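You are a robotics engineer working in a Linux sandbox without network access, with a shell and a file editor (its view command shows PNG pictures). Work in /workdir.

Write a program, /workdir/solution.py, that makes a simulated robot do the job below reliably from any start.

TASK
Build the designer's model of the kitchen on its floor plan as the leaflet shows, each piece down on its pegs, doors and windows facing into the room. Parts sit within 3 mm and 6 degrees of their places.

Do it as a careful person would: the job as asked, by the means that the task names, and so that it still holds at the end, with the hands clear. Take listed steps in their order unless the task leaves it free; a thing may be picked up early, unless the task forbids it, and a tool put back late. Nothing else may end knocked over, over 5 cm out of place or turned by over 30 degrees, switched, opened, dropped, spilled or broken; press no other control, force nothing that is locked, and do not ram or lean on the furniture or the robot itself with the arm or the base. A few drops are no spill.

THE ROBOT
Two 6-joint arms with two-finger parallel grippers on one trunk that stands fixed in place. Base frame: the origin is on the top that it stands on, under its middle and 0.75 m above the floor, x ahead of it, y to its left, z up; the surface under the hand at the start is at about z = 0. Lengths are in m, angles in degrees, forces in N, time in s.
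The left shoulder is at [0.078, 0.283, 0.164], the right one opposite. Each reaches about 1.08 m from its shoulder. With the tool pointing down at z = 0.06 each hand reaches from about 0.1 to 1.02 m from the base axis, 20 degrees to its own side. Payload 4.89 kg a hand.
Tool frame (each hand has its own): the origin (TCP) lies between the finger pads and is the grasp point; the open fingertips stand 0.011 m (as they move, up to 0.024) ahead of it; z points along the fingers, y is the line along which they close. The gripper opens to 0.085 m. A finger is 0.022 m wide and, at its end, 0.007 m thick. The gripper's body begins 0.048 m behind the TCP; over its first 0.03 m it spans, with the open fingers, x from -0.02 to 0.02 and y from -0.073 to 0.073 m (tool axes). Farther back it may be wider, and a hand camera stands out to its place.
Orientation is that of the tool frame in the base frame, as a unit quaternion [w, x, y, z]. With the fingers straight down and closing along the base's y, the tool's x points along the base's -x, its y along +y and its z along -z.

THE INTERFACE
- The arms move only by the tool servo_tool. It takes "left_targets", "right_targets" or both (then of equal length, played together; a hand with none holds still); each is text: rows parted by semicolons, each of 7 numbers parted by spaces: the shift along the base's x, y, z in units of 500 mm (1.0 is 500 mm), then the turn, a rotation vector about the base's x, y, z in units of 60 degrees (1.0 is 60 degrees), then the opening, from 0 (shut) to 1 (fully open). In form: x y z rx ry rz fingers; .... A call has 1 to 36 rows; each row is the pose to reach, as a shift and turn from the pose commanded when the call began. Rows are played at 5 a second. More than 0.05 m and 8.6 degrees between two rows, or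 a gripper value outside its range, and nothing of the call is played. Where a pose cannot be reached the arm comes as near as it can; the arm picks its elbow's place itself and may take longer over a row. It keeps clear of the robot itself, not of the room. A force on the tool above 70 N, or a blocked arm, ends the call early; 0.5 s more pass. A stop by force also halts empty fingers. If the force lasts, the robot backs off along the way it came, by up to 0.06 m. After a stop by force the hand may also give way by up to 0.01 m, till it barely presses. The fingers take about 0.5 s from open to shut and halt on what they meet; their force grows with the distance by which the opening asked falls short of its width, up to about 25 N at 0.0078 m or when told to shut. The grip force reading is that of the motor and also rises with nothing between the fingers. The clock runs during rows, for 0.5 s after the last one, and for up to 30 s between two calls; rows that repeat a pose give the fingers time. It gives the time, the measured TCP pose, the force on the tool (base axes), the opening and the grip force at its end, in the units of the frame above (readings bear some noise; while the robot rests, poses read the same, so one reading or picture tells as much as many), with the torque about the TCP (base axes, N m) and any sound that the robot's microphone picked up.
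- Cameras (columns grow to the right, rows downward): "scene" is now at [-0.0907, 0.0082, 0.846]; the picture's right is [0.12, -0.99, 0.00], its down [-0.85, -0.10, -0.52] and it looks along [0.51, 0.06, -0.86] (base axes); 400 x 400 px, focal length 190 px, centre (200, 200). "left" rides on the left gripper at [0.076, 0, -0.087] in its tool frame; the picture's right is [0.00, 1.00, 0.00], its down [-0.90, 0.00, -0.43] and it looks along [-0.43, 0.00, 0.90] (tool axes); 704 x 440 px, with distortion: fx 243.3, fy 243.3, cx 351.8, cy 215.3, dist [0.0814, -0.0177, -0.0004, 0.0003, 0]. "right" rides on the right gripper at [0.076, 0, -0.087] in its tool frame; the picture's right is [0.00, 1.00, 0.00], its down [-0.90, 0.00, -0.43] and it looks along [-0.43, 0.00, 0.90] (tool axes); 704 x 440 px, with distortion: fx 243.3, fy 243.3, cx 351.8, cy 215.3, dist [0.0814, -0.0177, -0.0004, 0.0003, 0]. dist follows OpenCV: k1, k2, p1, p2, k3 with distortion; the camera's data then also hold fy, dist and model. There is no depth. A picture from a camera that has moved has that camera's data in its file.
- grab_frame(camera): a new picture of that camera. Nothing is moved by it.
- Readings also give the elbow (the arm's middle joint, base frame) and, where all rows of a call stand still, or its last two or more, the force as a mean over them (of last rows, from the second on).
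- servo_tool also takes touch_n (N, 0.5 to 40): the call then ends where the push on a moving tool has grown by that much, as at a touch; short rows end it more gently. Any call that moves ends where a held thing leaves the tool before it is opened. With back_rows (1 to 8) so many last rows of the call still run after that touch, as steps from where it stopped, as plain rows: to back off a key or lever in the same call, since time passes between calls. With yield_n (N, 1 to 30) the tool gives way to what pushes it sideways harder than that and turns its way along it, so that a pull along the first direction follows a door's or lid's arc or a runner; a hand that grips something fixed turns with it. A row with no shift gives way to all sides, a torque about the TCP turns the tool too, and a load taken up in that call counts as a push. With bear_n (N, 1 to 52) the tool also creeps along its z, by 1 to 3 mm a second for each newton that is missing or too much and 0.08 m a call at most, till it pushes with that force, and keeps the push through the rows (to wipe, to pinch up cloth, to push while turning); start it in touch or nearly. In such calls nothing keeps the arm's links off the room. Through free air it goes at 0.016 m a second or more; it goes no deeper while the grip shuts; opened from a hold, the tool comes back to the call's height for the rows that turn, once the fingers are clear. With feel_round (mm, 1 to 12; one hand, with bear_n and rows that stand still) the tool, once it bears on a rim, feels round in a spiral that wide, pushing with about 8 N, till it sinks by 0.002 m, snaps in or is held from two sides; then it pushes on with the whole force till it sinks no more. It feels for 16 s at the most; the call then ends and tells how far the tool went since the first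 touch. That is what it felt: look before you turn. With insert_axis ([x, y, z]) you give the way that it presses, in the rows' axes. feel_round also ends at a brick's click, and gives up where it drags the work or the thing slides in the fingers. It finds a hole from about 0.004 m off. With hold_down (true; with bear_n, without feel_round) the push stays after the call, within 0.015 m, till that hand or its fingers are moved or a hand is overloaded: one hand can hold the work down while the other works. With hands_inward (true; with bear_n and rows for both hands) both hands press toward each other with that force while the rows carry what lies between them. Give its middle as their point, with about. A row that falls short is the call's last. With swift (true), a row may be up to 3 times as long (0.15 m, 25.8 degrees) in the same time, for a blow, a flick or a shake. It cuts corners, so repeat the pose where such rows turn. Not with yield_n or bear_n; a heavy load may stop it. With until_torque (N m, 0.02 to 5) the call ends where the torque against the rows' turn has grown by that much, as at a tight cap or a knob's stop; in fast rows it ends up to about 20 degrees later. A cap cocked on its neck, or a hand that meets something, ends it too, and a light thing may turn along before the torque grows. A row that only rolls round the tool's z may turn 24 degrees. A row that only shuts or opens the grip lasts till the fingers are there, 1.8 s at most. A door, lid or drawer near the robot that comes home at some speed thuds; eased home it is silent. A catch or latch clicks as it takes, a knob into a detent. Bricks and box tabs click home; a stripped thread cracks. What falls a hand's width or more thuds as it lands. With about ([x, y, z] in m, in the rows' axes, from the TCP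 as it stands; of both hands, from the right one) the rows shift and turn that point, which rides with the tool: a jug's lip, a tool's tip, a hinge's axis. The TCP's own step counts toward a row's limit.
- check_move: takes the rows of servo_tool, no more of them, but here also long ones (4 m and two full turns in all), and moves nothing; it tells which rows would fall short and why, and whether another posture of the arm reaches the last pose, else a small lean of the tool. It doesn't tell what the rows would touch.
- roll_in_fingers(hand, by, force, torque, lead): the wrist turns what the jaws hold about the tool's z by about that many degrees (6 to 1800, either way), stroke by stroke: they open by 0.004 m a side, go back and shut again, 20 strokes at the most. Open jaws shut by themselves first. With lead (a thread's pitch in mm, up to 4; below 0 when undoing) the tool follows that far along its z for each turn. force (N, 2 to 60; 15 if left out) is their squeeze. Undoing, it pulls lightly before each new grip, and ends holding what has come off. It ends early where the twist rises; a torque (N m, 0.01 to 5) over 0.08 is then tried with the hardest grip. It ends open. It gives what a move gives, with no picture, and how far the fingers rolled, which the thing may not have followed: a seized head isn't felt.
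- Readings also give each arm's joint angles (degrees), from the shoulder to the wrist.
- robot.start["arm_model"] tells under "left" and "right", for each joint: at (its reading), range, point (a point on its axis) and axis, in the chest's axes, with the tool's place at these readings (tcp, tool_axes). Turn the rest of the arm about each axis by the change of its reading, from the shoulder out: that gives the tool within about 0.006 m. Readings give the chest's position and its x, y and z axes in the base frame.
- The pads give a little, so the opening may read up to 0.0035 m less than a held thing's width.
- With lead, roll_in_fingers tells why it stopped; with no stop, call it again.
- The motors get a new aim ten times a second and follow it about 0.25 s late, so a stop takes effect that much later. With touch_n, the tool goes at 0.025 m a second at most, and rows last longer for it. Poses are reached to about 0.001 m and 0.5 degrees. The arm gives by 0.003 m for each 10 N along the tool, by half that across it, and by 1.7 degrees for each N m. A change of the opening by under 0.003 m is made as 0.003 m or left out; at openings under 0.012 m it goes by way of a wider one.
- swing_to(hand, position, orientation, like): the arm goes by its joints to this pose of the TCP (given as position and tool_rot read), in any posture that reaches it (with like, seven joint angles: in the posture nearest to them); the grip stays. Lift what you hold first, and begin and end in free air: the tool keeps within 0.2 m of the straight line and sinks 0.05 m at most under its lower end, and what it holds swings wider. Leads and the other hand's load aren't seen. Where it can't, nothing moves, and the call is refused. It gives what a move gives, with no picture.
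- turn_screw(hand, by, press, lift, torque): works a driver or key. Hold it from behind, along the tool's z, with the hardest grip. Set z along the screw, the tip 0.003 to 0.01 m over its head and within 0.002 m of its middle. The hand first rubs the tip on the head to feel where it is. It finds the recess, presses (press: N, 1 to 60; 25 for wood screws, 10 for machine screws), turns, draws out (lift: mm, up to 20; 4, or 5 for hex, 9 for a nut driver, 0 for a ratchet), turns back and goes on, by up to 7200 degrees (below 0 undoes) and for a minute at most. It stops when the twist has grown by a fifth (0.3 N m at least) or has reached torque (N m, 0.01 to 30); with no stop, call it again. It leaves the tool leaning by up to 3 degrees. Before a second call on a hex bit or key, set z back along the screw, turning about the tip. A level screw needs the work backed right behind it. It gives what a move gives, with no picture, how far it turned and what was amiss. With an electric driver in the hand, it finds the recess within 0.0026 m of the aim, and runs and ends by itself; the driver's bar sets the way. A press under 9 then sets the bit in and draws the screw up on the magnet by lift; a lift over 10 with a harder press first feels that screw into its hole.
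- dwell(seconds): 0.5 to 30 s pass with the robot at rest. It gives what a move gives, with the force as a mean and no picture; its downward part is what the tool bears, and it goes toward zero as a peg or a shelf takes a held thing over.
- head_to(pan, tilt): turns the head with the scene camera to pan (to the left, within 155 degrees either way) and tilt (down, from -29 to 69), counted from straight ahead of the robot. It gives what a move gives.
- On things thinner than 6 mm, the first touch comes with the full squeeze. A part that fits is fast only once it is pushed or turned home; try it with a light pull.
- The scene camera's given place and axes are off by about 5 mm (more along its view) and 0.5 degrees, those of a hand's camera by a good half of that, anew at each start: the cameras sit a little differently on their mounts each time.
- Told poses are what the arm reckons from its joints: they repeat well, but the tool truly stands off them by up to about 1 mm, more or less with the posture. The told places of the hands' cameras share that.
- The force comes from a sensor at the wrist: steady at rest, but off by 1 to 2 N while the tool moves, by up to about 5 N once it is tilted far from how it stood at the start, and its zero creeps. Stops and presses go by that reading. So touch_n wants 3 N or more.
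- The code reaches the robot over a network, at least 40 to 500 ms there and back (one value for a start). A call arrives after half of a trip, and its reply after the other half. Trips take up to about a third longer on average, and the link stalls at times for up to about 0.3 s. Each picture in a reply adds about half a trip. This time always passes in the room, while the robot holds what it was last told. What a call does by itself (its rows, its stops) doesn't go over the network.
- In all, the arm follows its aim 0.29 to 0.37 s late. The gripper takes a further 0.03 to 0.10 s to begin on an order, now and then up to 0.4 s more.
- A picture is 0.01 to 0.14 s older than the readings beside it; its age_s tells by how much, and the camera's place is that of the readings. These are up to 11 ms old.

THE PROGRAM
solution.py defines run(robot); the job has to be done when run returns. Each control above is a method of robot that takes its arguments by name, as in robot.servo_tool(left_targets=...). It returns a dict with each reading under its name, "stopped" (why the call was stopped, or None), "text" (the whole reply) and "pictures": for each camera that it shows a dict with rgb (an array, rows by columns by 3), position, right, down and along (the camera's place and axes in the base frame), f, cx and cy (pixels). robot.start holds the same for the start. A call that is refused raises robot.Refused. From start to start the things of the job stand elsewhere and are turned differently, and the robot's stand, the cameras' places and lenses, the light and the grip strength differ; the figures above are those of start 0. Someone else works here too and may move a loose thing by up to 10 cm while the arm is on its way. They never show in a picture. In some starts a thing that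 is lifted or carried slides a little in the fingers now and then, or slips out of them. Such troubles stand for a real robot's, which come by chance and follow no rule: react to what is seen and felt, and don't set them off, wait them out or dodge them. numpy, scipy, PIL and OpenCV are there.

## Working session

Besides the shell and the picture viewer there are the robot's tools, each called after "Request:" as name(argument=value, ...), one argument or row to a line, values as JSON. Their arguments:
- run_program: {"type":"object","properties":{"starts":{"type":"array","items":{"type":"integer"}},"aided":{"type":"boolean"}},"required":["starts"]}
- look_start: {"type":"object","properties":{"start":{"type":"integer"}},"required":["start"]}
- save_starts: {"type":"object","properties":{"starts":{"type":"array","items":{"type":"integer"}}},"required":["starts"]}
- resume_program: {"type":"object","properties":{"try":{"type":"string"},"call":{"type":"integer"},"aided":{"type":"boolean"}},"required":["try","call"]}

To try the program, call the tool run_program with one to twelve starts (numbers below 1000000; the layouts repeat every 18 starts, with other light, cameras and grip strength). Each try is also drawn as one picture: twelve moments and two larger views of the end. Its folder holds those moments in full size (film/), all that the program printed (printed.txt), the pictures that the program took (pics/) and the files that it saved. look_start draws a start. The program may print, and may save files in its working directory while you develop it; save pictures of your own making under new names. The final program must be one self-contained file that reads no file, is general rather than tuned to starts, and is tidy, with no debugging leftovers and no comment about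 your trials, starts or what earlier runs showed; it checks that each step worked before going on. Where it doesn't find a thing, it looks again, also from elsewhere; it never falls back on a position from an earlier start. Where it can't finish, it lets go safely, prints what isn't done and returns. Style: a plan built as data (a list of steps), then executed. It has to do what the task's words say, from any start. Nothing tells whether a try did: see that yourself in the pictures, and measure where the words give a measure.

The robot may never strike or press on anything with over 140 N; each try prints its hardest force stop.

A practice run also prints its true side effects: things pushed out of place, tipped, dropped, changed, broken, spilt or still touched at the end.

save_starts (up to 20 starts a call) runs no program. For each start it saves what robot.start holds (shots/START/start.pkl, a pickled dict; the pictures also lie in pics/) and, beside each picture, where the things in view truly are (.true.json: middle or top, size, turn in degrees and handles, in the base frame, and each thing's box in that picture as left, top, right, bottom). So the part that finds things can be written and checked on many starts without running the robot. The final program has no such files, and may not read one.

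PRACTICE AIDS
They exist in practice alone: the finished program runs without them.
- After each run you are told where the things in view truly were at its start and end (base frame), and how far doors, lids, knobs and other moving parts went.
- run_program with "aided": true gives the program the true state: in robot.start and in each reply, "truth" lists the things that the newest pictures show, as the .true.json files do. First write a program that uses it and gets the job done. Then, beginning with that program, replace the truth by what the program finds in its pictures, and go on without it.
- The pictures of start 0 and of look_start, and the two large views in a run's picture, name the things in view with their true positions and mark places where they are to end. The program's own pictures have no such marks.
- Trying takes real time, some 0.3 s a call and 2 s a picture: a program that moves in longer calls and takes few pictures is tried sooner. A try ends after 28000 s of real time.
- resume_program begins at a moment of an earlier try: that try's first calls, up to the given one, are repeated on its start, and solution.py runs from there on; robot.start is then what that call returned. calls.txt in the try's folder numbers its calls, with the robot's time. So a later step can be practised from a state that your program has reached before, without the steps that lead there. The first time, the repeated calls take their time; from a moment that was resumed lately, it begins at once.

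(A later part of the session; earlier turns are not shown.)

```bash
cd /workdir && cat dev/m_grip.py dev/m_site.py dev/m_move.py
```

```text
# ----------------------------------------------------------------------------
# Grips
# ----------------------------------------------------------------------------

WIDEST_GRIP = 0.0795
DEPTHS = np.array([0.5, 1.7, 2.8, 4, 5.4, 6.5, 8, 10, 12.5, 15, 18, 21, 25, 30]) * MM
LEANS = (0, 12, -12, 22, -22, 33, -33, 45, -45, 57, -57)
PAD = np.array([(x, 0, -back) for x in range(-10, 11, 2) for back in range(1, 37, 2)]) * MM
# How far the open pads stand off the piece, how far the fingers keep from other things, and the cost of that.
SPACINGS = ((8 * MM, 6 * MM, 0.0), (5 * MM, 4 * MM, 0.15), (3 * MM, 2.5 * MM, 0.4))
# How far the hand keeps from the robot itself, which may refuse the smaller gaps, and the cost of that.
SELF_GAPS = ((33 * MM, 0.0), (SELF_GAP, 0.45), (12 * MM, 1.5))
LEAST_GAP, USUAL_SLIDE, MOST_LEAN = 1.5 * MM, 7 * MM, 61


@dataclass(eq=False)
class Grip:
    """A way to hold a piece, in the piece's frame."""
    tool: np.ndarray
    width: float
    contact: np.ndarray      # the middle of the area that the pads touch
    spread: float            # that area's mean radius
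    shallow: float           # how much less of a slide it would stand than the deepest grip

    def merit(self, kind, frames):
        """How good the grip is for a piece that is taken and put down in these poses."""
        leans = np.degrees(np.arccos(np.clip([-frame[2, :3] @ self.tool[:3, 2] for frame in frames], -1, 1)))
        lever = max(np.linalg.norm(frame[:2, :3] @ (self.contact - kind.middle)) for frame in frames)
        strain = 8 * kind.half.prod() * lever / self.spread / 0.003
        merit = 1 - self.shallow - strain - min(lever, 0.03) / 0.04 - ((leans / 30) ** 2).sum() / 8
        return merit if leans.max() < MOST_LEAN else -np.inf


@functools.lru_cache(maxsize=None)
def grips_for(kind, up):
    """The grips across a piece that rests with this axis of its own pointing up."""
    up, grips = np.array(up, float), []
    lows, highs = kind.blocks.middles - kind.blocks.halves, kind.blocks.middles + kind.blocks.halves
    for closing in (*np.eye(3), *-np.eye(3)):
        if closing @ up or 2 * abs(closing @ kind.half) > WIDEST_GRIP:
            continue
        side, axis = np.cross(closing, up), np.abs(closing).argmax()
        reach, height = abs(side @ kind.half), 2 * abs(up @ kind.half)
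        offsets = [0] if kind.round and up[2] else np.arange(-(reach // 0.005), reach // 0.005 + 1) * 0.005
        for lean, offset, depth in itertools.product(LEANS, offsets, DEPTHS):
            if depth + 11 * MM * abs(np.sin(np.radians(lean))) > height - LEAST_GAP:
                continue
            along = turn(lean * closing) @ -up
            tips = pose(kind.middle + (height / 2 - depth) * up + offset * side,
                        np.column_stack([np.cross(closing, along), closing, along]))
            points = apply(tips, PAD)
            over = np.delete((points[:, None] > lows) & (points[:, None] < highs), axis, axis=2).all(2)
            if not over.any():
                continue
            low, high = lows[over.any(0), axis].min(), highs[over.any(0), axis].max()
            touched = points[(over & (lows[:, axis] < low + MM)).any(1) & (over & (highs[:, axis] > high - MM)).any(1)]
            if len(touched) >= 15:
                tips[axis, 3] = (low + high) / 2
                shallow = 2 * (np.exp(-depth / USUAL_SLIDE) - np.exp((LEAST_GAP - height) / USUAL_SLIDE))
                grips.append(Grip(tips @ pose(-fingertip_reach(high - low) * Z), high - low, touched.mean(0),
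                                  np.sqrt(touched.var(0).sum()), shallow))
    return grips


def corner_grips(kind):
    """Grips on two opposite edges of a small piece that stands: just good enough to move it to a better place."""
    width, depth, height = kind.size
    blade = Kind(kind.name, (np.hypot(width, depth), 10, height), ())
    diagonals = [flat_pose(0, 0, 0, np.degrees(np.arctan2(side * depth, width))) for side in (1, -1)]
    return [replace(grip, tool=diagonal @ grip.tool, contact=apply(diagonal, grip.contact))
            for diagonal in diagonals for grip in grips_for(blade, tuple(Z)) if grip.width > 11 * MM]


@dataclass(eq=False)
class Transfer:
    """How a piece gets to a goal: the arm, its grip and openings, and where the other arm waits."""
    arm: Arm
    grip: Grip
    turn: np.ndarray         # which of the piece's equal poses the grip counts from
    goal: np.ndarray
    opening: float
    release: float
    park: np.ndarray

    def tool_at(self, piece):
        return piece.pose @ self.turn @ self.grip.tool


def hand_fits(tool, widths, things):
    """Whether the hand has room at a pose with its fingers at these widths, and on the way straight up."""
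    return (all(hand_at(tool, width).gap(things, LEAST_GAP) >= LEAST_GAP for width in widths)
            and all(hand_at(shifted(tool, rise * Z), max(widths)).gap(things, LEAST_GAP) >= LEAST_GAP
                    for rise in np.arange(0.015, 0.15, 0.015)))


def transfers(piece, grips, goals, arms, may_park, things, focus, shunned):
    """The ways to move a piece to one of the goals, which differ only in place and yaw; the best first.

    Of equal ways, that one comes first which ends with the hand's camera nearest to the focus.
    """
    kind, goals, options = piece.kind, np.array(goals), []
    turns = [flat_pose(0, 0, 0, yaw) for yaw in (range(0, 180, 30) if kind.round and piece.up[2] else (0,))]
    frames = [*piece.pose @ turns, *goals]
    around = {margin: things.widened(margin - LEAST_GAP) + BOUNDS for _, margin, _ in SPACINGS}
    for grip in grips:
        offsets = np.linalg.norm((goals @ grip.tool @ np.r_[CAMERA_AT, 1])[:, :2] - focus[:2], axis=1)
        merit = grip.merit(kind, (piece.pose, goals[0])) - 0.1 * offsets.min()
        choices = tuple(np.argsort(offsets)[:24])
        for index, arm, (standoff, margin, cost), (self_gap, risk) in itertools.product(range(len(turns)), arms, SPACINGS, SELF_GAPS):
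            if merit > -2.5 and grip.width + 2 * standoff <= FULL_OPENING + MM:
                options.append((merit - cost - risk - 0.3 * (arm.shoulder[1] * piece.middle[1] < 0), grip, index, arm,
                                min(grip.width + 2 * standoff, FULL_OPENING), margin, self_gap, choices))

    @functools.lru_cache(maxsize=None)
    def roomy_goals(grip, release, choices):
        if hand_at(grip.tool, grip.width)[2:].gap(kind.solid, 2 * MM) < 2 * MM:
            return []
        return [k for k in choices if hand_fits(goals[k] @ grip.tool, (grip.width, release), around[SPACINGS[-1][1]])]

    @functools.lru_cache(maxsize=None)
    def own_gap(arm, grip, index, opening, number):
        """The robot's least gap to itself where it grips the piece at one of the frames; zero if it doesn't get there."""
        park, tool = arm.other.parks[number], frames[index] @ grip.tool
        laden = Room(arm, things, park, kind.solid.at(inv(grip.tool)), opening, 0)
        if (laden.reaches(tool) and laden.reaches(shifted(tool, 0.035 * Z))
                and Room(arm, things, park).reaches(shifted(tool, 0.055 * Z))):
            return min(gap for at in (tool, shifted(tool, 0.035 * Z)) for gap in laden.own_gaps(at, arm.posture(at)))
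        return 0.0

    @functools.lru_cache(maxsize=None)
    def roomy_start(grip, index, opening, margin):
        return hand_fits(frames[index] @ grip.tool, (grip.width, opening), around[margin])

    for _, grip, index, arm, opening, margin, self_gap, choices in sorted(options, key=lambda option: -option[0]):
        tool, release = frames[index] @ grip.tool, min(opening, grip.width + 8 * MM)
        if (not (roomy_start(grip, index, opening, margin) and roomy_goals(grip, release, choices))
                or arm.posture(tool).slack < 0
                or any(arm is former and np.allclose(tool, spoilt, atol=reach) for former, spoilt, reach in shunned)):
            continue
        for k, number in itertools.product(roomy_goals(grip, release, choices), range(len(PARKS))):
            if (own_gap(arm, grip, index, opening, number) > self_gap
                    and own_gap(arm, grip, len(turns) + k, release, number) > max(self_gap, SELF_GAP) and may_park(arm, number)):
                yield Transfer(arm, grip, turns[index], goals[k], opening, release, arm.other.parks[number])
                break


def tips_toward_upright(piece):
    """The attitudes that one tip of the hand can give a lying piece, those nearest to upright first."""
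    def tippable(up, new_up):
        return not up @ new_up and 2 * abs(np.cross(up, new_up) @ piece.kind.half) <= WIDEST_GRIP

    ups = [up for up in (Z, X, -X, Y, -Y) if tippable(piece.up, up)]
    ups.sort(key=lambda up: (not up[2], not tippable(up, Z), abs(up @ piece.kind.half)))
    return [turn(90 * np.cross(up, Z)) for up in ups]


# ----------------------------------------------------------------------------
# What stands on the table
# ----------------------------------------------------------------------------

PLATE = Boxes.spanning((*PLATE_SPAN, 0, PLATE_TOP))
PLATE_PEGS = Boxes.spanning((*PLATE_SPAN, PLATE_TOP, PLATE_TOP + PEG))
TABLE_SPAN, TABLE_EDGE = (-0.2, 0.8, -0.66, 0.66), -0.1
MOST_VIEWS = 50


@functools.lru_cache(maxsize=None)
def model_outline(built):
    """The plate, the footprints that are still bare, and the pieces of the steps that are done."""
    bare = [step.footprint for step in PLAN if step.at[2] == PLATE_TOP and step not in built]
    plate = plate_outline(bare)
    plate.solid = PLATE
    return sum((step.kind.outline.at(step.pose) for step in built), plate)


class Site:
    def __init__(self, floor, leaflet, views):
        self.floor, self.leaflet, self.views = floor, LEAFLET_SOLID.at(leaflet), views
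        self.built, self.loose, self.bare_racks = (), [], Boxes()
        self.doubtful = []       # weak finds, which may be worth a closer look
        self.phantoms = []       # finds that a closer look proved false
        self.lost = []           # pieces that have gone from where they were
        self.alarms = []         # the kinds that seemed to have moved, and from where
        self.suspects = set()    # the built steps whose pieces may have left their places
        self.floor_lost = False

    @property
    def model(self):
        return model_outline(self.built)

    def sights(self, but=None):
        """What may hide something from a camera."""
        return self.leaflet + self.model.solid.at(self.floor) + solid_of(p for p in self.loose if p is not but)

    def things(self, but=None):
        """What an arm has to keep clear of."""
        racks = sum((piece.rack for piece in self.loose), self.bare_racks)
        return self.sights(but) + racks + PLATE_PEGS.at(self.floor) + HEAD_POST

    def missing(self):
        """The kinds of the pieces that are neither built nor known to lie somewhere."""
        kinds = [step.kind for step in PLAN if step not in self.built]
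        for piece in self.loose:
            kinds.remove(piece.kind)
        return kinds

    def on_plate(self, point):
        return PLATE.at(self.floor).distances(point * [1, 1, 0]).min() < 10 * MM

    def may_be(self, piece):
        """Whether a find is a new one, and stands where there is room for it."""
        model = sum((step.kind.blocks.at(step.pose) for step in self.built), PLATE).at(self.floor)
        return (piece.middle[0] > TABLE_EDGE and piece.fits_among(self.loose)
                and not piece.overlaps(self.leaflet + model + HEAD_POST)
                and not any(false.kind is piece.kind and np.linalg.norm(false.middle - piece.middle) < 12 * MM
                            for false in self.phantoms))

    def candidates(self, kind, grid, lying):
        """Where the views suggest a piece of a kind: as it is laid out or, with lying, in any other way."""
        rests = [(RACK_TOP * kind.racked, np.eye(3))]
        if lying:
            rests += itertools.product((0, (PLATE_TOP + 2) * MM), (np.eye(3), turn(90 * X), turn(90 * Y)))
        former = [piece for piece in self.lost if piece.kind is kind]
        fallen, found = any(piece.tumbled for piece in former), []
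        for index, (level, attitude) in enumerate(rests):
            pieces = [Piece(kind, frame, level=index == 0, tumbled=fallen or index > 0)
                      for frame in guesses(kind, self.views, grid, level, attitude)]
            pieces = [p for p in pieces if self.may_be(p) and (level > RACK_TOP) == self.on_plate(p.middle)]
            found += pieces[:5 if lying else 14]
        things = self.things() + BOUNDS
        for piece in former:
            for drop in np.arange(0, piece.solid.corners()[..., 2].min() + 2 * MM, 4 * MM):
                under = Piece(kind, shifted(piece.pose, -drop * Z), level=False, tumbled=piece.tumbled)
                if under.solid.gap(things) < 4 * MM and self.may_be(under):
                    found.append(under)
        return with_variants(found)

    def detect(self, span, lying):
        """Look through the views for the missing pieces in a span of the table."""
        grid, wanted = grid_over(*span), self.missing()
        candidates = [piece for kind in dict.fromkeys(wanted) for piece in self.candidates(kind, grid, lying)]
        chosen, self.doubtful = choose_pieces(candidates, wanted, self.views, self.sights(), self.may_be)
        for piece in chosen:
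            piece.sure = piece.share > SURE_SHARE
        self.loose += chosen

    def refit(self, piece, views):
        """Give a piece that pose near its own which some views bear out best."""
        self.loose.remove(piece)
        kind, others = piece.kind, self.sights()
        grid = grid_over(*span_round(piece.middle, kind.half.max() + 0.06))
        places = guesses(kind, views, grid, max(piece.middle[2] - abs(piece.up @ kind.half), 0), piece.attitude, 6)
        rivals = with_variants(replace(piece, pose=place, faced=False) for place in [piece.pose, *places])
        for find in [piece, *rivals]:
            fit_loose(find, views, others)
            find.share *= self.may_be(find)
        best = max(rivals, key=lambda rival: rival.share * (np.linalg.norm(rival.middle - piece.middle) < 0.05))
        if best.share > piece.share + 0.02:
            vars(piece).update(vars(best))
        self.loose.append(piece)

    def next_unsure(self):
        """The tallest find that wants a closer look, else the best weak one of a missing kind; or None."""
        unsure = [piece for piece in self.loose if not piece.sure]
        if unsure:
            return max(unsure, key=lambda piece: piece.middle[2])
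        for piece in self.doubtful:
            if piece.share > FAINT_SHARE and piece.kind in self.missing() and self.may_be(piece):
                self.loose.append(piece)
                return piece
        return None

    def headroom(self):
        """The height over which a hand can meet no piece whose place is still unknown."""
        kinds = self.missing() + [piece.kind for piece in self.loose if not piece.sure]
        return max((kind.size[2] * MM + 0.035 for kind in kinds), default=0.0)

    def take(self, piece):
        self.loose = [other for other in self.loose if other is not piece]
        self.bare_racks += piece.rack
        for view in self.views:
            view.free &= view.uncovered([piece.solid])

    def lose(self, piece):
        """Give up what was known of a piece's place, and the views that still show it there."""
        self.views = []
        self.take(piece)
        self.lost.append(piece)

    def doubt(self, piece):
        """Keep a piece's place only as a guess, which fresh views have to bear out."""
        self.lose(piece)
        self.loose.append(piece)
        piece.sure = False

    def note(self, view):
        """Keep a view, and let it confirm and sharpen the poses of the loose pieces near it."""
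        def near(piece, reach):
            return piece.sure and np.linalg.norm(piece.middle - view.eye) < reach and nearest_views([view], piece.middle, 1)

        excused = [kind for kind, eye in self.alarms if np.linalg.norm(eye - view.eye) < 0.02]
        moved = [piece for piece in self.loose
                 if piece.kind not in excused and near(piece, 0.34) and has_moved(piece, view, self.sights(piece))]
        for piece in moved:
            self.alarms.append((piece.kind, view.eye))
            self.doubt(piece)
        self.views = self.views[1 - MOST_VIEWS:] + [view]
        if moved:
            raise Trouble(f"the {moved[0].kind.name} isn't where it was")
        for piece in self.loose:
            if near(piece, 0.27):
                fit_loose(piece, self.views, self.sights(piece))

    def fit_model(self, views, floor, cargo=Boxes()):
        others = cargo.grown(2 * MM) + self.leaflet + solid_of(self.loose)
        return fit_pose(self.model, views, floor, (3 * MM, 3 * MM, MM, 0.2, 0.2, 1), (6, 4, 2.5, 1.5, 1.5), others)

    def register(self, view, cargo, follow):
        """Move a view's camera to where the model says that it is; with follow, move the model first.

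        Returns the move, and suspects the built pieces whose edges don't show.
        """
        fit = self.fit_model([view], self.floor, cargo)
        self.floor_lost = fit.share < 0.5
        if self.floor_lost:
            raise Trouble("the floor plan isn't where it was")
        end = len(self.model.points)
        for step in reversed(self.built):
            start = end - len(step.kind.outline.points)
            hits, end = fit.hits[(start <= fit.index) & (fit.index < end)], start
            if len(hits) >= 40 and hits.mean() < 0.25:
                self.suspects.add(step)
        if follow:
            self.floor = flat_pose(*fit.pose[:2, 3], 0, yaw_of(fit.pose))
        move = self.floor @ inv(fit.pose)
        view.camera = move @ view.camera
        return move

    def find_floor(self, views):
        """Find the plate again, near where it was."""
        size = np.ptp(np.reshape(PLATE_SPAN, (2, 2)), axis=1)
        places = spot_tops(views, grid_over(*span_round(self.floor[:3, 3], 0.34)), PLATE_TOP * MM, *size, 6)
        places = [place @ flat_pose(0, 0, 0, 180 * (place[:3, 0] @ self.floor[:3, 0] < 0)) for place in places]
        fit = max((self.fit_model(views, place) for place in [self.floor, *places]), key=lambda fit: fit.share)
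        self.floor, self.floor_lost = flat_pose(*fit.pose[:2, 3], 0, yaw_of(fit.pose)), fit.share < 0.5

    def blind_spots(self, arms):
        """Bare places on the table, those that the views show least first."""
        spots = np.array([(x, y, 0.02) for x in np.arange(0, 0.76, 0.05) for y in np.arange(-0.6, 0.61, 0.05)])
        spots = spots[np.min([np.linalg.norm(spots[:, :2] - arm.shoulder[:2], axis=1) for arm in arms], axis=0) > 0.12]
        spots = spots[self.things().distances(spots + 0.01 * Z).min(0) > 0]
        seen = sum((view.shows(view.project(spots)) * ~self.sights().hide(view.eye, spots)
                    / ((spots - view.eye) ** 2).sum(1) for view in self.views), np.zeros(len(spots)))
        return spots[np.argsort(seen)]

    def resting_places(self, piece, attitude):
        """Poses for a piece in an attitude, on bare places near it that leave room for the fingers."""
        half = np.abs(attitude @ piece.kind.half)
        spots = np.array([(x, y, 0) for x in np.arange(0.275, 0.7, 0.025) for y in np.arange(-0.5, 0.51, 0.025)])
        things = self.things(piece)
        room = things.distances(spots + 10 * MM * Z).min(0) - np.hypot(*half[:2])
        awkward = np.linalg.norm(spots - piece.middle, axis=1) + 5 * np.maximum(0.045 - room, 0)
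        resting = pose(half[2] * Z, attitude) @ pose(-piece.kind.middle)
        places = [flat_pose(*spot, yaw) @ resting for spot in spots[np.argsort(awkward)[:24:4]] for yaw in range(0, 360, 30)]
        return [place for place in places if piece.kind.solid.at(place).gap(things) > 0.012]


# ----------------------------------------------------------------------------
# Getting about with two arms
# ----------------------------------------------------------------------------

CARRY_PACE = 0.6


class Mover:
    def __init__(self, robot):
        self.robot, self.site = robot, None
        self.arms = right, left = Arm(robot, "right"), Arm(robot, "left")
        right.other, left.other = left, right

    def room(self, arm, other_tool=None):
        """An arm's room, with the other arm at a pose or as it stands."""
        things = self.site.things() + arm.other.cargo.at(arm.other.tool if other_tool is None else other_tool)
        room = Room(arm, things, other_tool, arm.cargo, arm.width if arm.load else None)
        room.allow(arm.aim, other_tool is None)
        return room

    def way(self, arm, goal):
        """A low way for a load, or one above all pieces for an empty hand; or None."""
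        return self.room(arm).way(arm.aim, goal, 0 if arm.load else SAFE_HEIGHT)

    def go(self, arm, goal):
        if np.allclose(arm.aim[:3, 3], goal[:3, 3], atol=MM) and np.allclose(arm.aim, goal, atol=0.01):
            return
        way = self.way(arm, goal)
        if way is None:
            raise Trouble(f"the {arm.side} arm finds no way")
        try:
            for corner in way:
                arm.move(corner, CARRY_PACE if arm.load else 1)
        except Trouble:
            arm.barred += [] if arm.load else [goal]
            raise

    def rise(self, arm):
        """Go straight up till the hand and its load are clear of all things."""
        end = self.room(arm).above(arm.aim)
        if end[2, 3] > arm.aim[2, 3]:
            arm.move(end, 0.2 if arm.load else 0.4)

    def waiting_pose(self, arm, park):
        """Where an arm can wait while the other one goes to a park: where it is, or at a park of its own; or None."""
        other = arm.other
        if np.allclose(other.aim, park, atol=0.01) or self.way(other, park) is not None:
            return arm.aim
        return next((own for own in arm.parks if not arm.load and self.way(arm, own) is not None
                     and self.room(other, own).way(other.aim, park, SAFE_HEIGHT) is not None), None)

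    def make_way(self, arm, park):
        """Send the other arm to a park; this one draws back first if it is in the way."""
        waiting = self.waiting_pose(arm, park)
        if waiting is None:
            raise Trouble(f"the {arm.other.side} arm can't make way")
        self.go(arm, waiting)
        self.go(arm.other, park)

    def gets_to(self, arm, goal, park):
        """Whether the other arm can go to a park, and this one's empty hand then to a goal."""
        waiting = self.waiting_pose(arm, park)
        return waiting is not None and self.room(arm, park).way(waiting, goal, SAFE_HEIGHT) is not None

    def parks(self, arm):
        """The parks that the other arm can go to."""
        return (park for park in arm.other.parks if self.waiting_pose(arm, park) is not None)

    def send_off(self, arm):
        """Send the other arm to the first park that it can go to."""
        for park in itertools.islice(self.parks(arm), 1):
            self.make_way(arm, park)
```

```bash
cd /workdir && cat dev/m_find.py dev/m_hand.py
```

```text
# ----------------------------------------------------------------------------
# Looking
# ----------------------------------------------------------------------------

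NEAR_LOOKS, WIDE_LOOKS = (0.15, 0.19, 0.24, 0.3), (0.24, 0.3, 0.36)


class GivingUp(Exception):
    """The job can't be finished."""


def survey_poses(arm):
    """Poses from which an arm sees the plate at several yaws, and those for its side of the table."""
    side = arm.inward
    over_plate = [tool_pose((0.34, 0, 0.28), 0, 10 * Y), tool_pose((0.33, -0.02 * side, 0.19), -90 * side),
                  tool_pose((0.33, 0.02 * side, 0.19), 90 * side), tool_pose((0.27, -0.03 * side, 0.24), 180)]
    along_side = []
    for x, yaw, lean, z in ((0.25, 90, 25, 0.27), (0.42, 90, 25, 0.28), (0.58, 90, 25, 0.31),
                            (0.54, 0, 25, 0.32), (0.45, -90, 0, 0.27), (0.25, -90, 0, 0.26)):
        y = 0.268 * x - 0.297 - WRIST_BEHIND_TCP * np.sin(np.radians(lean))
        along_side.append(tool_pose((x, side * y, z), side * yaw, -side * lean * X))
    return over_plate, along_side


def face_points(kind, frame, normals):
    """Points spread over some sides of a piece at a pose, with their normals."""
    spread = np.array(list(itertools.product((-0.9, 0, 0.9), repeat=2)))
    points = [kind.middle + normal * (kind.half + 0.5 * MM) + np.insert(part, np.abs(normal).argmax(), 0) * kind.half
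              for normal in normals for part in spread]
    return apply(frame, points), np.repeat(normals, len(spread), axis=0) @ frame[:3, :3].T


def patch_round(spot, reach, height):
    """Points of a level square round a spot."""
    steps = np.linspace(-reach, reach, 5)
    return spot * [1, 1, 0] + [(x, y, height) for x in steps for y in steps]


class Finder(Mover):
    def survey(self):
        """Find the plate, the leaflet and the pieces."""
        for arm in self.arms:
            arm.move(shifted(arm.aim, (0.33 - arm.aim[2, 3]) * Z))
        self.arms[1].move(tool_pose((0.5, 0.33, 0.33), 0))
        views = []
        for arm in self.arms:
            floor, own = self.study_plate(arm)
            for tool in survey_poses(arm)[1]:
                arm.move(tool)
                own.append(arm.look())
            better_floor, better_mount, share = calibrate(own, floor, arm.mount)
            if share > 0.6:
                floor, arm.mount = better_floor, better_mount
            for view in own:
                view.camera = nudged(view.told, arm.mount)
            views += own
        self.site = Site(floor, find_leaflet(views, floor), views)
        self.site.detect(TABLE_SPAN, False)

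    def study_plate(self, arm):
        """Look at the plate from several yaws, which also tells how the arm's camera sits on its mount."""
        for shift in (0, 0, 0), (0.03, 0, 0.05), (-0.03, 0, 0.09):
            views = []
            for tool in survey_poses(arm)[0]:
                arm.move(shifted(tool, shift))
                views.append(arm.look())
            floor, mount, share = calibrate(views, spot_plate(views), arm.mount)
            if share > 0.6:
                arm.mount = mount
                return floor, views
        raise GivingUp("the floor plan can't be found")

    def look_at(self, points, normals, distances, views, blockers):
        """Add to some views one of points that face along normals, from a good new place; returns whether there is one."""
        site, eyes = self.site, [view.eye for view in views]
        arms = sorted(self.arms, key=lambda arm: np.linalg.norm(arm.shoulder - points.mean(0)), reverse=len(eyes) == 3)
        for arm in arms:
            for park in self.parks(arm):
                vantages = self.room(arm, park).vantages(points, normals, blockers, distances, eyes, site.headroom())
                for tool in itertools.islice(vantages, 5):
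                    if self.gets_to(arm, tool, park):
                        self.make_way(arm, park)
                        self.go(arm, tool)
                        views.append(arm.look())
                        site.note(views[-1])
                        return True
        return False

    def look_over_plate(self):
        site, views = self.site, []
        for _ in range(3):
            self.look_at(patch_round(site.floor[:3, 3], 0.13, 0.05), Z, WIDE_LOOKS, views, site.sights())
        return views

    def examine(self, piece):
        """Look closely at an unsure find, and keep or drop it."""
        site, views = self.site, []
        points, normals = face_points(piece.kind, piece.pose, (X, Y, Z, -X, -Y, -Z))
        for count in 1, 2, 3:
            self.look_at(points, normals, NEAR_LOOKS, views, site.sights(piece))
            if count > 1:
                site.refit(piece, views or site.views)
                if abs(piece.share - LEAST_SHARE) > 0.06:
                    break
        piece.sure = piece.share > LEAST_SHARE
        if not piece.sure:
            site.loose.remove(piece)
            site.phantoms.append(piece)

    def verify(self):
        for piece in itertools.islice(iter(self.site.next_unsure, None), len(PLAN)):
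            self.examine(piece)

    def search(self, spot):
        """Look round a spot for the missing pieces, however they lie."""
        site, points, views = self.site, patch_round(spot, 0.09, 0.03), []
        while site.missing() and len(views) < 4 and self.look_at(points, Z, WIDE_LOOKS, views, site.sights()):
            if len(views) % 2 == 0:
                site.detect(span_round(spot, 0.22), True)
                self.verify()

    def find_pieces(self):
        """Look till the places of all loose pieces are known: where they were last, then all over the table."""
        site, searched = self.site, []

        def search_at(spots):
            for spot in spots:
                if site.missing() and all(np.linalg.norm((spot - former)[:2]) > 0.15 for former in searched):
                    searched.append(spot)
                    self.search(spot)

        self.verify()
        search_at([piece.middle for piece in site.lost])
        if site.missing():
            site.detect(TABLE_SPAN, True)
            self.verify()
            search_at(site.blind_spots(self.arms))
        site.lost, site.doubtful, site.phantoms = [], [], []

    def face(self, piece):
        """Look at a piece till it is clear which way round it lies, or five looks have not told."""
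        site, views = self.site, []
        while not piece.faced:
            face_piece(piece, site.views, site.sights(piece))
            points, normals = [], []
            for frame, face in itertools.product(lookalikes(piece), telling_faces(piece)):
                marked = face.points[face.pattern > 0.2]
                marked = marked[np.linspace(0, len(marked) - 1, 12).astype(int)] + MM * face.normal
                points += list(apply(frame, marked))
                normals += [frame[:3, :3] @ face.normal] * len(marked)
            if piece.faced or len(views) == 5 or not self.look_at(np.array(points), np.array(normals), NEAR_LOOKS[:3],
                                                                  views, site.sights()):
                return


# ----------------------------------------------------------------------------
# Taking pieces and putting them down
# ----------------------------------------------------------------------------

FIRST_LIFT, OVER_PEGS, MOST_TIP = 12 * MM, 8 * MM, 12
# The heights over its place at which a load must meet less than one force, and by which it must meet the other.
FREE_HEIGHTS, BLOCKED = np.array([4.6, 3.6, 2.5]) * MM, 3.3
HOME_HEIGHTS, BORNE = np.array([-1.2, -2.4, -3.6]) * MM, 1.6
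# Where the pushes aim beside the place, in mm; before each group the load is looked at anew from higher up.
NUDGES = (((0, 0), (0, 0), (1.1, 0), (-1.1, 0), (0, 1.1), (0, -1.1)),
          ((0, 0), (1.2, 1.2), (-1.2, -1.2), (1.2, -1.2), (-1.2, 1.2)),
          ((0, 0), (2.4, 0), (-2.4, 0), (0, 2.4), (0, -2.4)))


@dataclass(eq=False)
class Load:
    """A piece in a hand."""
    piece: Piece
    transfer: Transfer
    hold: np.ndarray         # the piece's pose in the tool's frame

    @property
    def across(self):
        """The axis of the piece along which the fingers close."""
        return np.eye(3)[np.abs(self.hold[1, :3]).argmax()]

    def fit(self, views, tool, others):
        """Fit the piece as it was held, unless the views show it clearly better slid or tipped in the fingers."""
        grip, loose = self.transfer.grip, np.r_[1 - self.across, self.across] > 0
        change = pose(-grip.contact) @ grip.tool @ self.hold @ pose(grip.contact)

        def fit_from(slide, doubt, radii):
            slide = slide + loose * np.r_[change[:3, 3], rotvec_of(change)]
            start = nudged(tool @ inv(grip.tool) @ pose(grip.contact), slide) @ pose(-grip.contact)
            doubts = np.where(loose, doubt, np.repeat([0.7, 0.4], 3)) * np.repeat([MM, 1], 3)
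            return fit_pose(self.piece.kind.outline, views, start, doubts, radii, others, grip.contact)

        best = fit_from(np.zeros(6), 1.5, (3, 2, 1.5, 1.5))
        slides = np.diag(np.repeat([5 * MM, 6], 3))[loose]
        swings = np.outer(range(-60, 61, 8), slides[-1] / 6)
        for good, starts in (0.87, (np.zeros(6), *slides, *-slides)), (0.6, (*swings, *2 * slides, *-2 * slides)):
            if best.even_share < good:
                slid = max((fit_from(start, 4, (7, 4, 2.5, 1.5, 1.5)) for start in starts), key=lambda fit: fit.merit)
                best = slid if slid.merit > best.merit + 0.16 / len(views) else best
        return best

    def reverse(self):
        """Count the piece as held the other way round."""
        half_turn, grip = flat_pose(0, 0, 0, 180), self.transfer.grip
        self.transfer.grip = replace(grip, tool=half_turn @ grip.tool, contact=apply(half_turn, grip.contact))
        self.hold, self.piece.faced = self.hold @ half_turn, True


def is_seated(kind, frame, place):
    """Whether a piece at a pose has its holes down over the pegs of a place."""
    misses = apply(frame, kind.hole_points) - apply(place, kind.hole_points)
    return np.linalg.norm(misses[:, :2], axis=1).max() < 4 * MM and np.abs(misses[:, 2]).max() < 3.3 * MM


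class Handler(Finder):
    def __init__(self, robot):
        super().__init__(robot)
        self.shunned = []        # the grips that have failed: the arm, the tool's pose and how far to keep from it
        self.restaged = []       # the pieces that have been moved to a better place

    def plan(self, piece, grips, goals, focus):
        """The best transfer of a piece to one of the goals for which the arms find their ways, or None."""
        things, shunned = self.site.things(piece), list(self.shunned)

        @functools.lru_cache(maxsize=None)
        def may_park(arm, number):
            return self.waiting_pose(arm, arm.other.parks[number]) is not None

        for transfer in itertools.islice(transfers(piece, grips, goals, self.arms, may_park, things, focus, shunned), 12):
            arm, grip, tool = transfer.arm, transfer.grip, transfer.tool_at(piece)
            laden = Room(arm, things, transfer.park, piece.kind.solid.at(inv(grip.tool)), grip.width)
            laden.allow(shifted(tool, FIRST_LIFT * Z), True)
            if (self.gets_to(arm, self.room(arm).above(tool), transfer.park)
                    and laden.way(shifted(tool, FIRST_LIFT * Z), laden.above(transfer.goal @ grip.tool)) is not None):
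                return transfer
            shunned.append((arm, tool, 0.02))
        return None

    def approach(self, piece, transfer):
        """Bring the open hand over a piece, and see on the way that it is still there."""
        arm, site = transfer.arm, self.site
        self.make_way(arm, transfer.park)
        arm.opening, room = transfer.opening, self.room(arm)
        hover = room.above(transfer.tool_at(piece))
        high = shifted(hover, (SAFE_HEIGHT - hover[2, 3]) * Z)
        if high[2, 3] > hover[2, 3] + 0.03 and room.passable(hover, high):
            self.go(arm, high)
            site.note(arm.look())
            arm.move(self.room(arm).above(transfer.tool_at(piece)))
        else:
            self.go(arm, hover)
        site.note(arm.look())
        arm.line_up(transfer.tool_at(piece), 0.2)

    def pick(self, piece, transfer):
        self.approach(piece, transfer)
        arm, grip, site, tool = transfer.arm, transfer.grip, self.site, transfer.tool_at(piece)
        if not hand_fits(tool, (grip.width, transfer.opening), site.things(piece)) or arm.falls_short(tool):
            self.shunned.append((arm, tool, 7 * MM))
            raise Trouble(f"the fingers don't get to the {piece.kind.name}")
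        try:
            arm.creep(tool, 0.025)
            arm.set_opening(0)
            if not -4.5 * MM < arm.width - grip.width < 2 * MM:
                site.phantoms += [replace(piece)] if arm.width < 2 * MM else []
                arm.set_opening(transfer.opening)
                raise Trouble(f"the grip on the {piece.kind.name} is amiss")
        except Trouble:
            self.shunned.append((arm, tool, 0.02))
            site.doubt(piece)
            raise
        site.take(piece)
        arm.load = Load(piece, transfer, inv(grip.tool))
        arm.move(shifted(arm.aim, FIRST_LIFT * Z), 0.1)

    def station(self, arm, goal):
        """A tool pose that holds the load near its goal, yet well clear of all things."""
        room, tool = self.room(arm), goal @ inv(arm.load.hold)
        asides = sorted(itertools.product((0, -9 * MM, 9 * MM), repeat=2), key=np.linalg.norm)
        for rise, (x, y) in itertools.product(np.arange(16 * MM, 0.2, 4 * MM), asides):
            trial = shifted(tool, self.site.floor[:3, :3] @ (x, y, rise))
            if room.clear(trial, 4 * MM, 9 * MM):
                return trial
        raise Trouble(f"there is no room for the {arm.load.piece.kind.name}")

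    def watch(self, arm, goal, earlier):
        """Bring the other hand's camera to where it sees the load broadside, away from the eyes of earlier looks.

        Returns whether it got there.
        """
        other, load, home = arm.other, arm.load, goal @ inv(arm.load.hold)
        points, normals = face_points(load.piece.kind, shifted(goal, OVER_PEGS * Z), (load.across, -load.across))
        rooms = [self.room(other, tool) for tool in (home, shifted(arm.aim, 0.04 * Z))]
        distances = np.array([0.13, 0.17, 0.22, 0.28]) + load.piece.kind.half.max() / 2
        vantages = self.room(other).vantages(points, normals, self.site.sights() + arm.body(home)[0], distances, earlier, squareness=3)
        for tool in itertools.islice((tool for tool in vantages if all(room.clear(tool) for room in rooms)), 12):
            if self.way(other, tool) is not None:
                self.go(other, tool)
                earlier.append(apply(tool, CAMERA_AT))
                return True
        return False

    def sight_load(self, arm, watched):
        """Where the load is beside the model, by its hand's camera and, if watched, by the other's."""
        load, kind, site, views = arm.load, arm.load.piece.kind, self.site, [arm.look()]
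        tool = site.register(views[0], arm.cargo.at(arm.tool), True) @ arm.tool
        if watched:
            views.append(arm.other.look())
            site.register(views[-1], arm.cargo.at(arm.tool), False)
        fit = load.fit(views, tool, site.sights())
        if fit.count and fit.share < 0.4:
            raise Trouble(f"the {kind.name} doesn't show in the hand")
        load.hold, shown = inv(tool) @ fit.pose, Piece(kind, fit.pose)
        if np.linalg.norm(rotvec_of(load.transfer.grip.tool @ load.hold)) > MOST_TIP:
            raise Trouble(f"the {kind.name} has tipped in the fingers")
        face_piece(shown, views, site.sights())
        if shown.faced and shown.pose[:3, 0] @ fit.pose[:3, 0] < 0:
            load.reverse()
            raise Trouble(f"the {kind.name} is held the wrong way round")
        return fit.pose

    def push(self, arm, home):
        """Push the load down, feeling the way; returns whether it went over the pegs and is borne below them."""
        free = arm.force[2]

        def force_at(height):
            end = shifted(home, height * Z)
            if arm.play(arm.between(arm.aim, end, MM, 1) + [end] * 2):
                raise Trouble(f"the {arm.side} arm was stopped over the pegs")
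            return arm.force[2] - free

        return (all(force_at(height) < BLOCKED for height in FREE_HEIGHTS)
                and any(force_at(height) > BORNE for height in HOME_HEIGHTS))

    def seat(self, arm, step):
        """Bring the load over its pegs and push it down on them."""
        site, kind, watched, eyes = self.site, step.kind, False, []
        place = step.pose @ flat_pose(0, 0, 0, 30 * round(yaw_of(inv(site.floor) @ arm.load.transfer.goal) / 30))

        def home(nudge=(0, 0)):
            seen = self.sight_load(arm, watched)
            if any(step.rests_on(suspect) for suspect in site.suspects):
                raise Trouble(f"what the {kind.name} goes on seems to have moved")
            return site.floor @ pose(np.r_[nudge, 0] * MM) @ place @ inv(seen) @ arm.tool

        for nudges in NUDGES:
            self.rise(arm)
            station = self.station(arm, site.floor @ place)
            self.go(arm, self.room(arm).above(station))
            watched = self.watch(arm, site.floor @ place, eyes) or watched
            if arm.aim[2, 3] > station[2, 3] + 0.02:
                self.sight_load(arm, watched)
                station = self.station(arm, site.floor @ place)
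                arm.line_up(station, 0.2)
                arm.creep(station, 0.025)
            over = shifted(home(), OVER_PEGS * Z)
            arm.line_up(over, 0.1)
            if arm.play(arm.between(arm.aim, over, 3 * MM, 1) + [over], touch_n=TOUCH):
                continue
            for nudge in nudges:
                end = home(nudge)
                arm.line_up(end, 0.05)
                if self.push(arm, end) and is_seated(kind, self.sight_load(arm, watched), site.floor @ place):
                    return
                arm.move(shifted(end, (OVER_PEGS + MM) * Z), 0.1)
        raise Trouble(f"the {kind.name} doesn't go on its pegs")

    def let_go(self, arm):
        load, arm.load = arm.load, None
        arm.set_opening(load.transfer.release)

    def glance_at_load(self, arm):
        arm.load.hold = inv(arm.tool) @ arm.load.fit([arm.look()], arm.tool, self.site.sights()).pose

    def set_down(self, arm, goal):
        """Put the load down on the bare table."""
        piece = arm.load.piece
        self.go(arm, self.station(arm, goal))
        self.glance_at_load(arm)
        tool = goal @ inv(arm.load.hold)
        arm.line_up(tool, 0.2)
        arm.play(arm.between(arm.aim, shifted(tool, -6 * MM * Z), 1.5 * MM, 1), touch_n=3)
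        self.let_go(arm)
        piece.pose, piece.level, piece.faced = goal, True, piece.faced and not piece.tumbled
        self.site.doubt(piece)
        self.rise(arm)

    def put_aside(self, arm):
        """Put the load down on a bare place, with the same side up."""
        load, site = arm.load, self.site
        self.rise(arm)
        held = Piece(load.piece.kind, arm.tool @ load.hold)
        widths, room = (arm.width, load.transfer.release), self.room(arm)
        for goal in site.resting_places(held, held.attitude):
            tool = shifted(goal @ inv(load.hold), 6 * MM * Z)
            if hand_fits(tool, widths, room.things) and room.reaches(tool, SPARE_GAP) and self.way(arm, room.above(tool)) is not None:
                return self.set_down(arm, goal)
        raise Trouble(f"there is no place to put the {held.kind.name}")

    def restage(self, piece):
        """Move a piece to a bare place and, if it lies, tip it toward upright; returns whether that could be done."""
        grips = grips_for(piece.kind, tuple(piece.up))
        if piece.up[2] > 0:
            options = [(np.eye(3), grips), (np.eye(3), corner_grips(piece.kind))]
        else:
            options = [(attitude, grips) for attitude in tips_toward_upright(piece)]
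        for attitude, grips in options:
            goals = self.site.resting_places(piece, attitude)
            transfer = goals and self.plan(piece, grips, goals, goals[0][:3, 3])
            if transfer:
                self.pick(piece, transfer)
                self.set_down(transfer.arm, transfer.goal)
                return True
        return False
```

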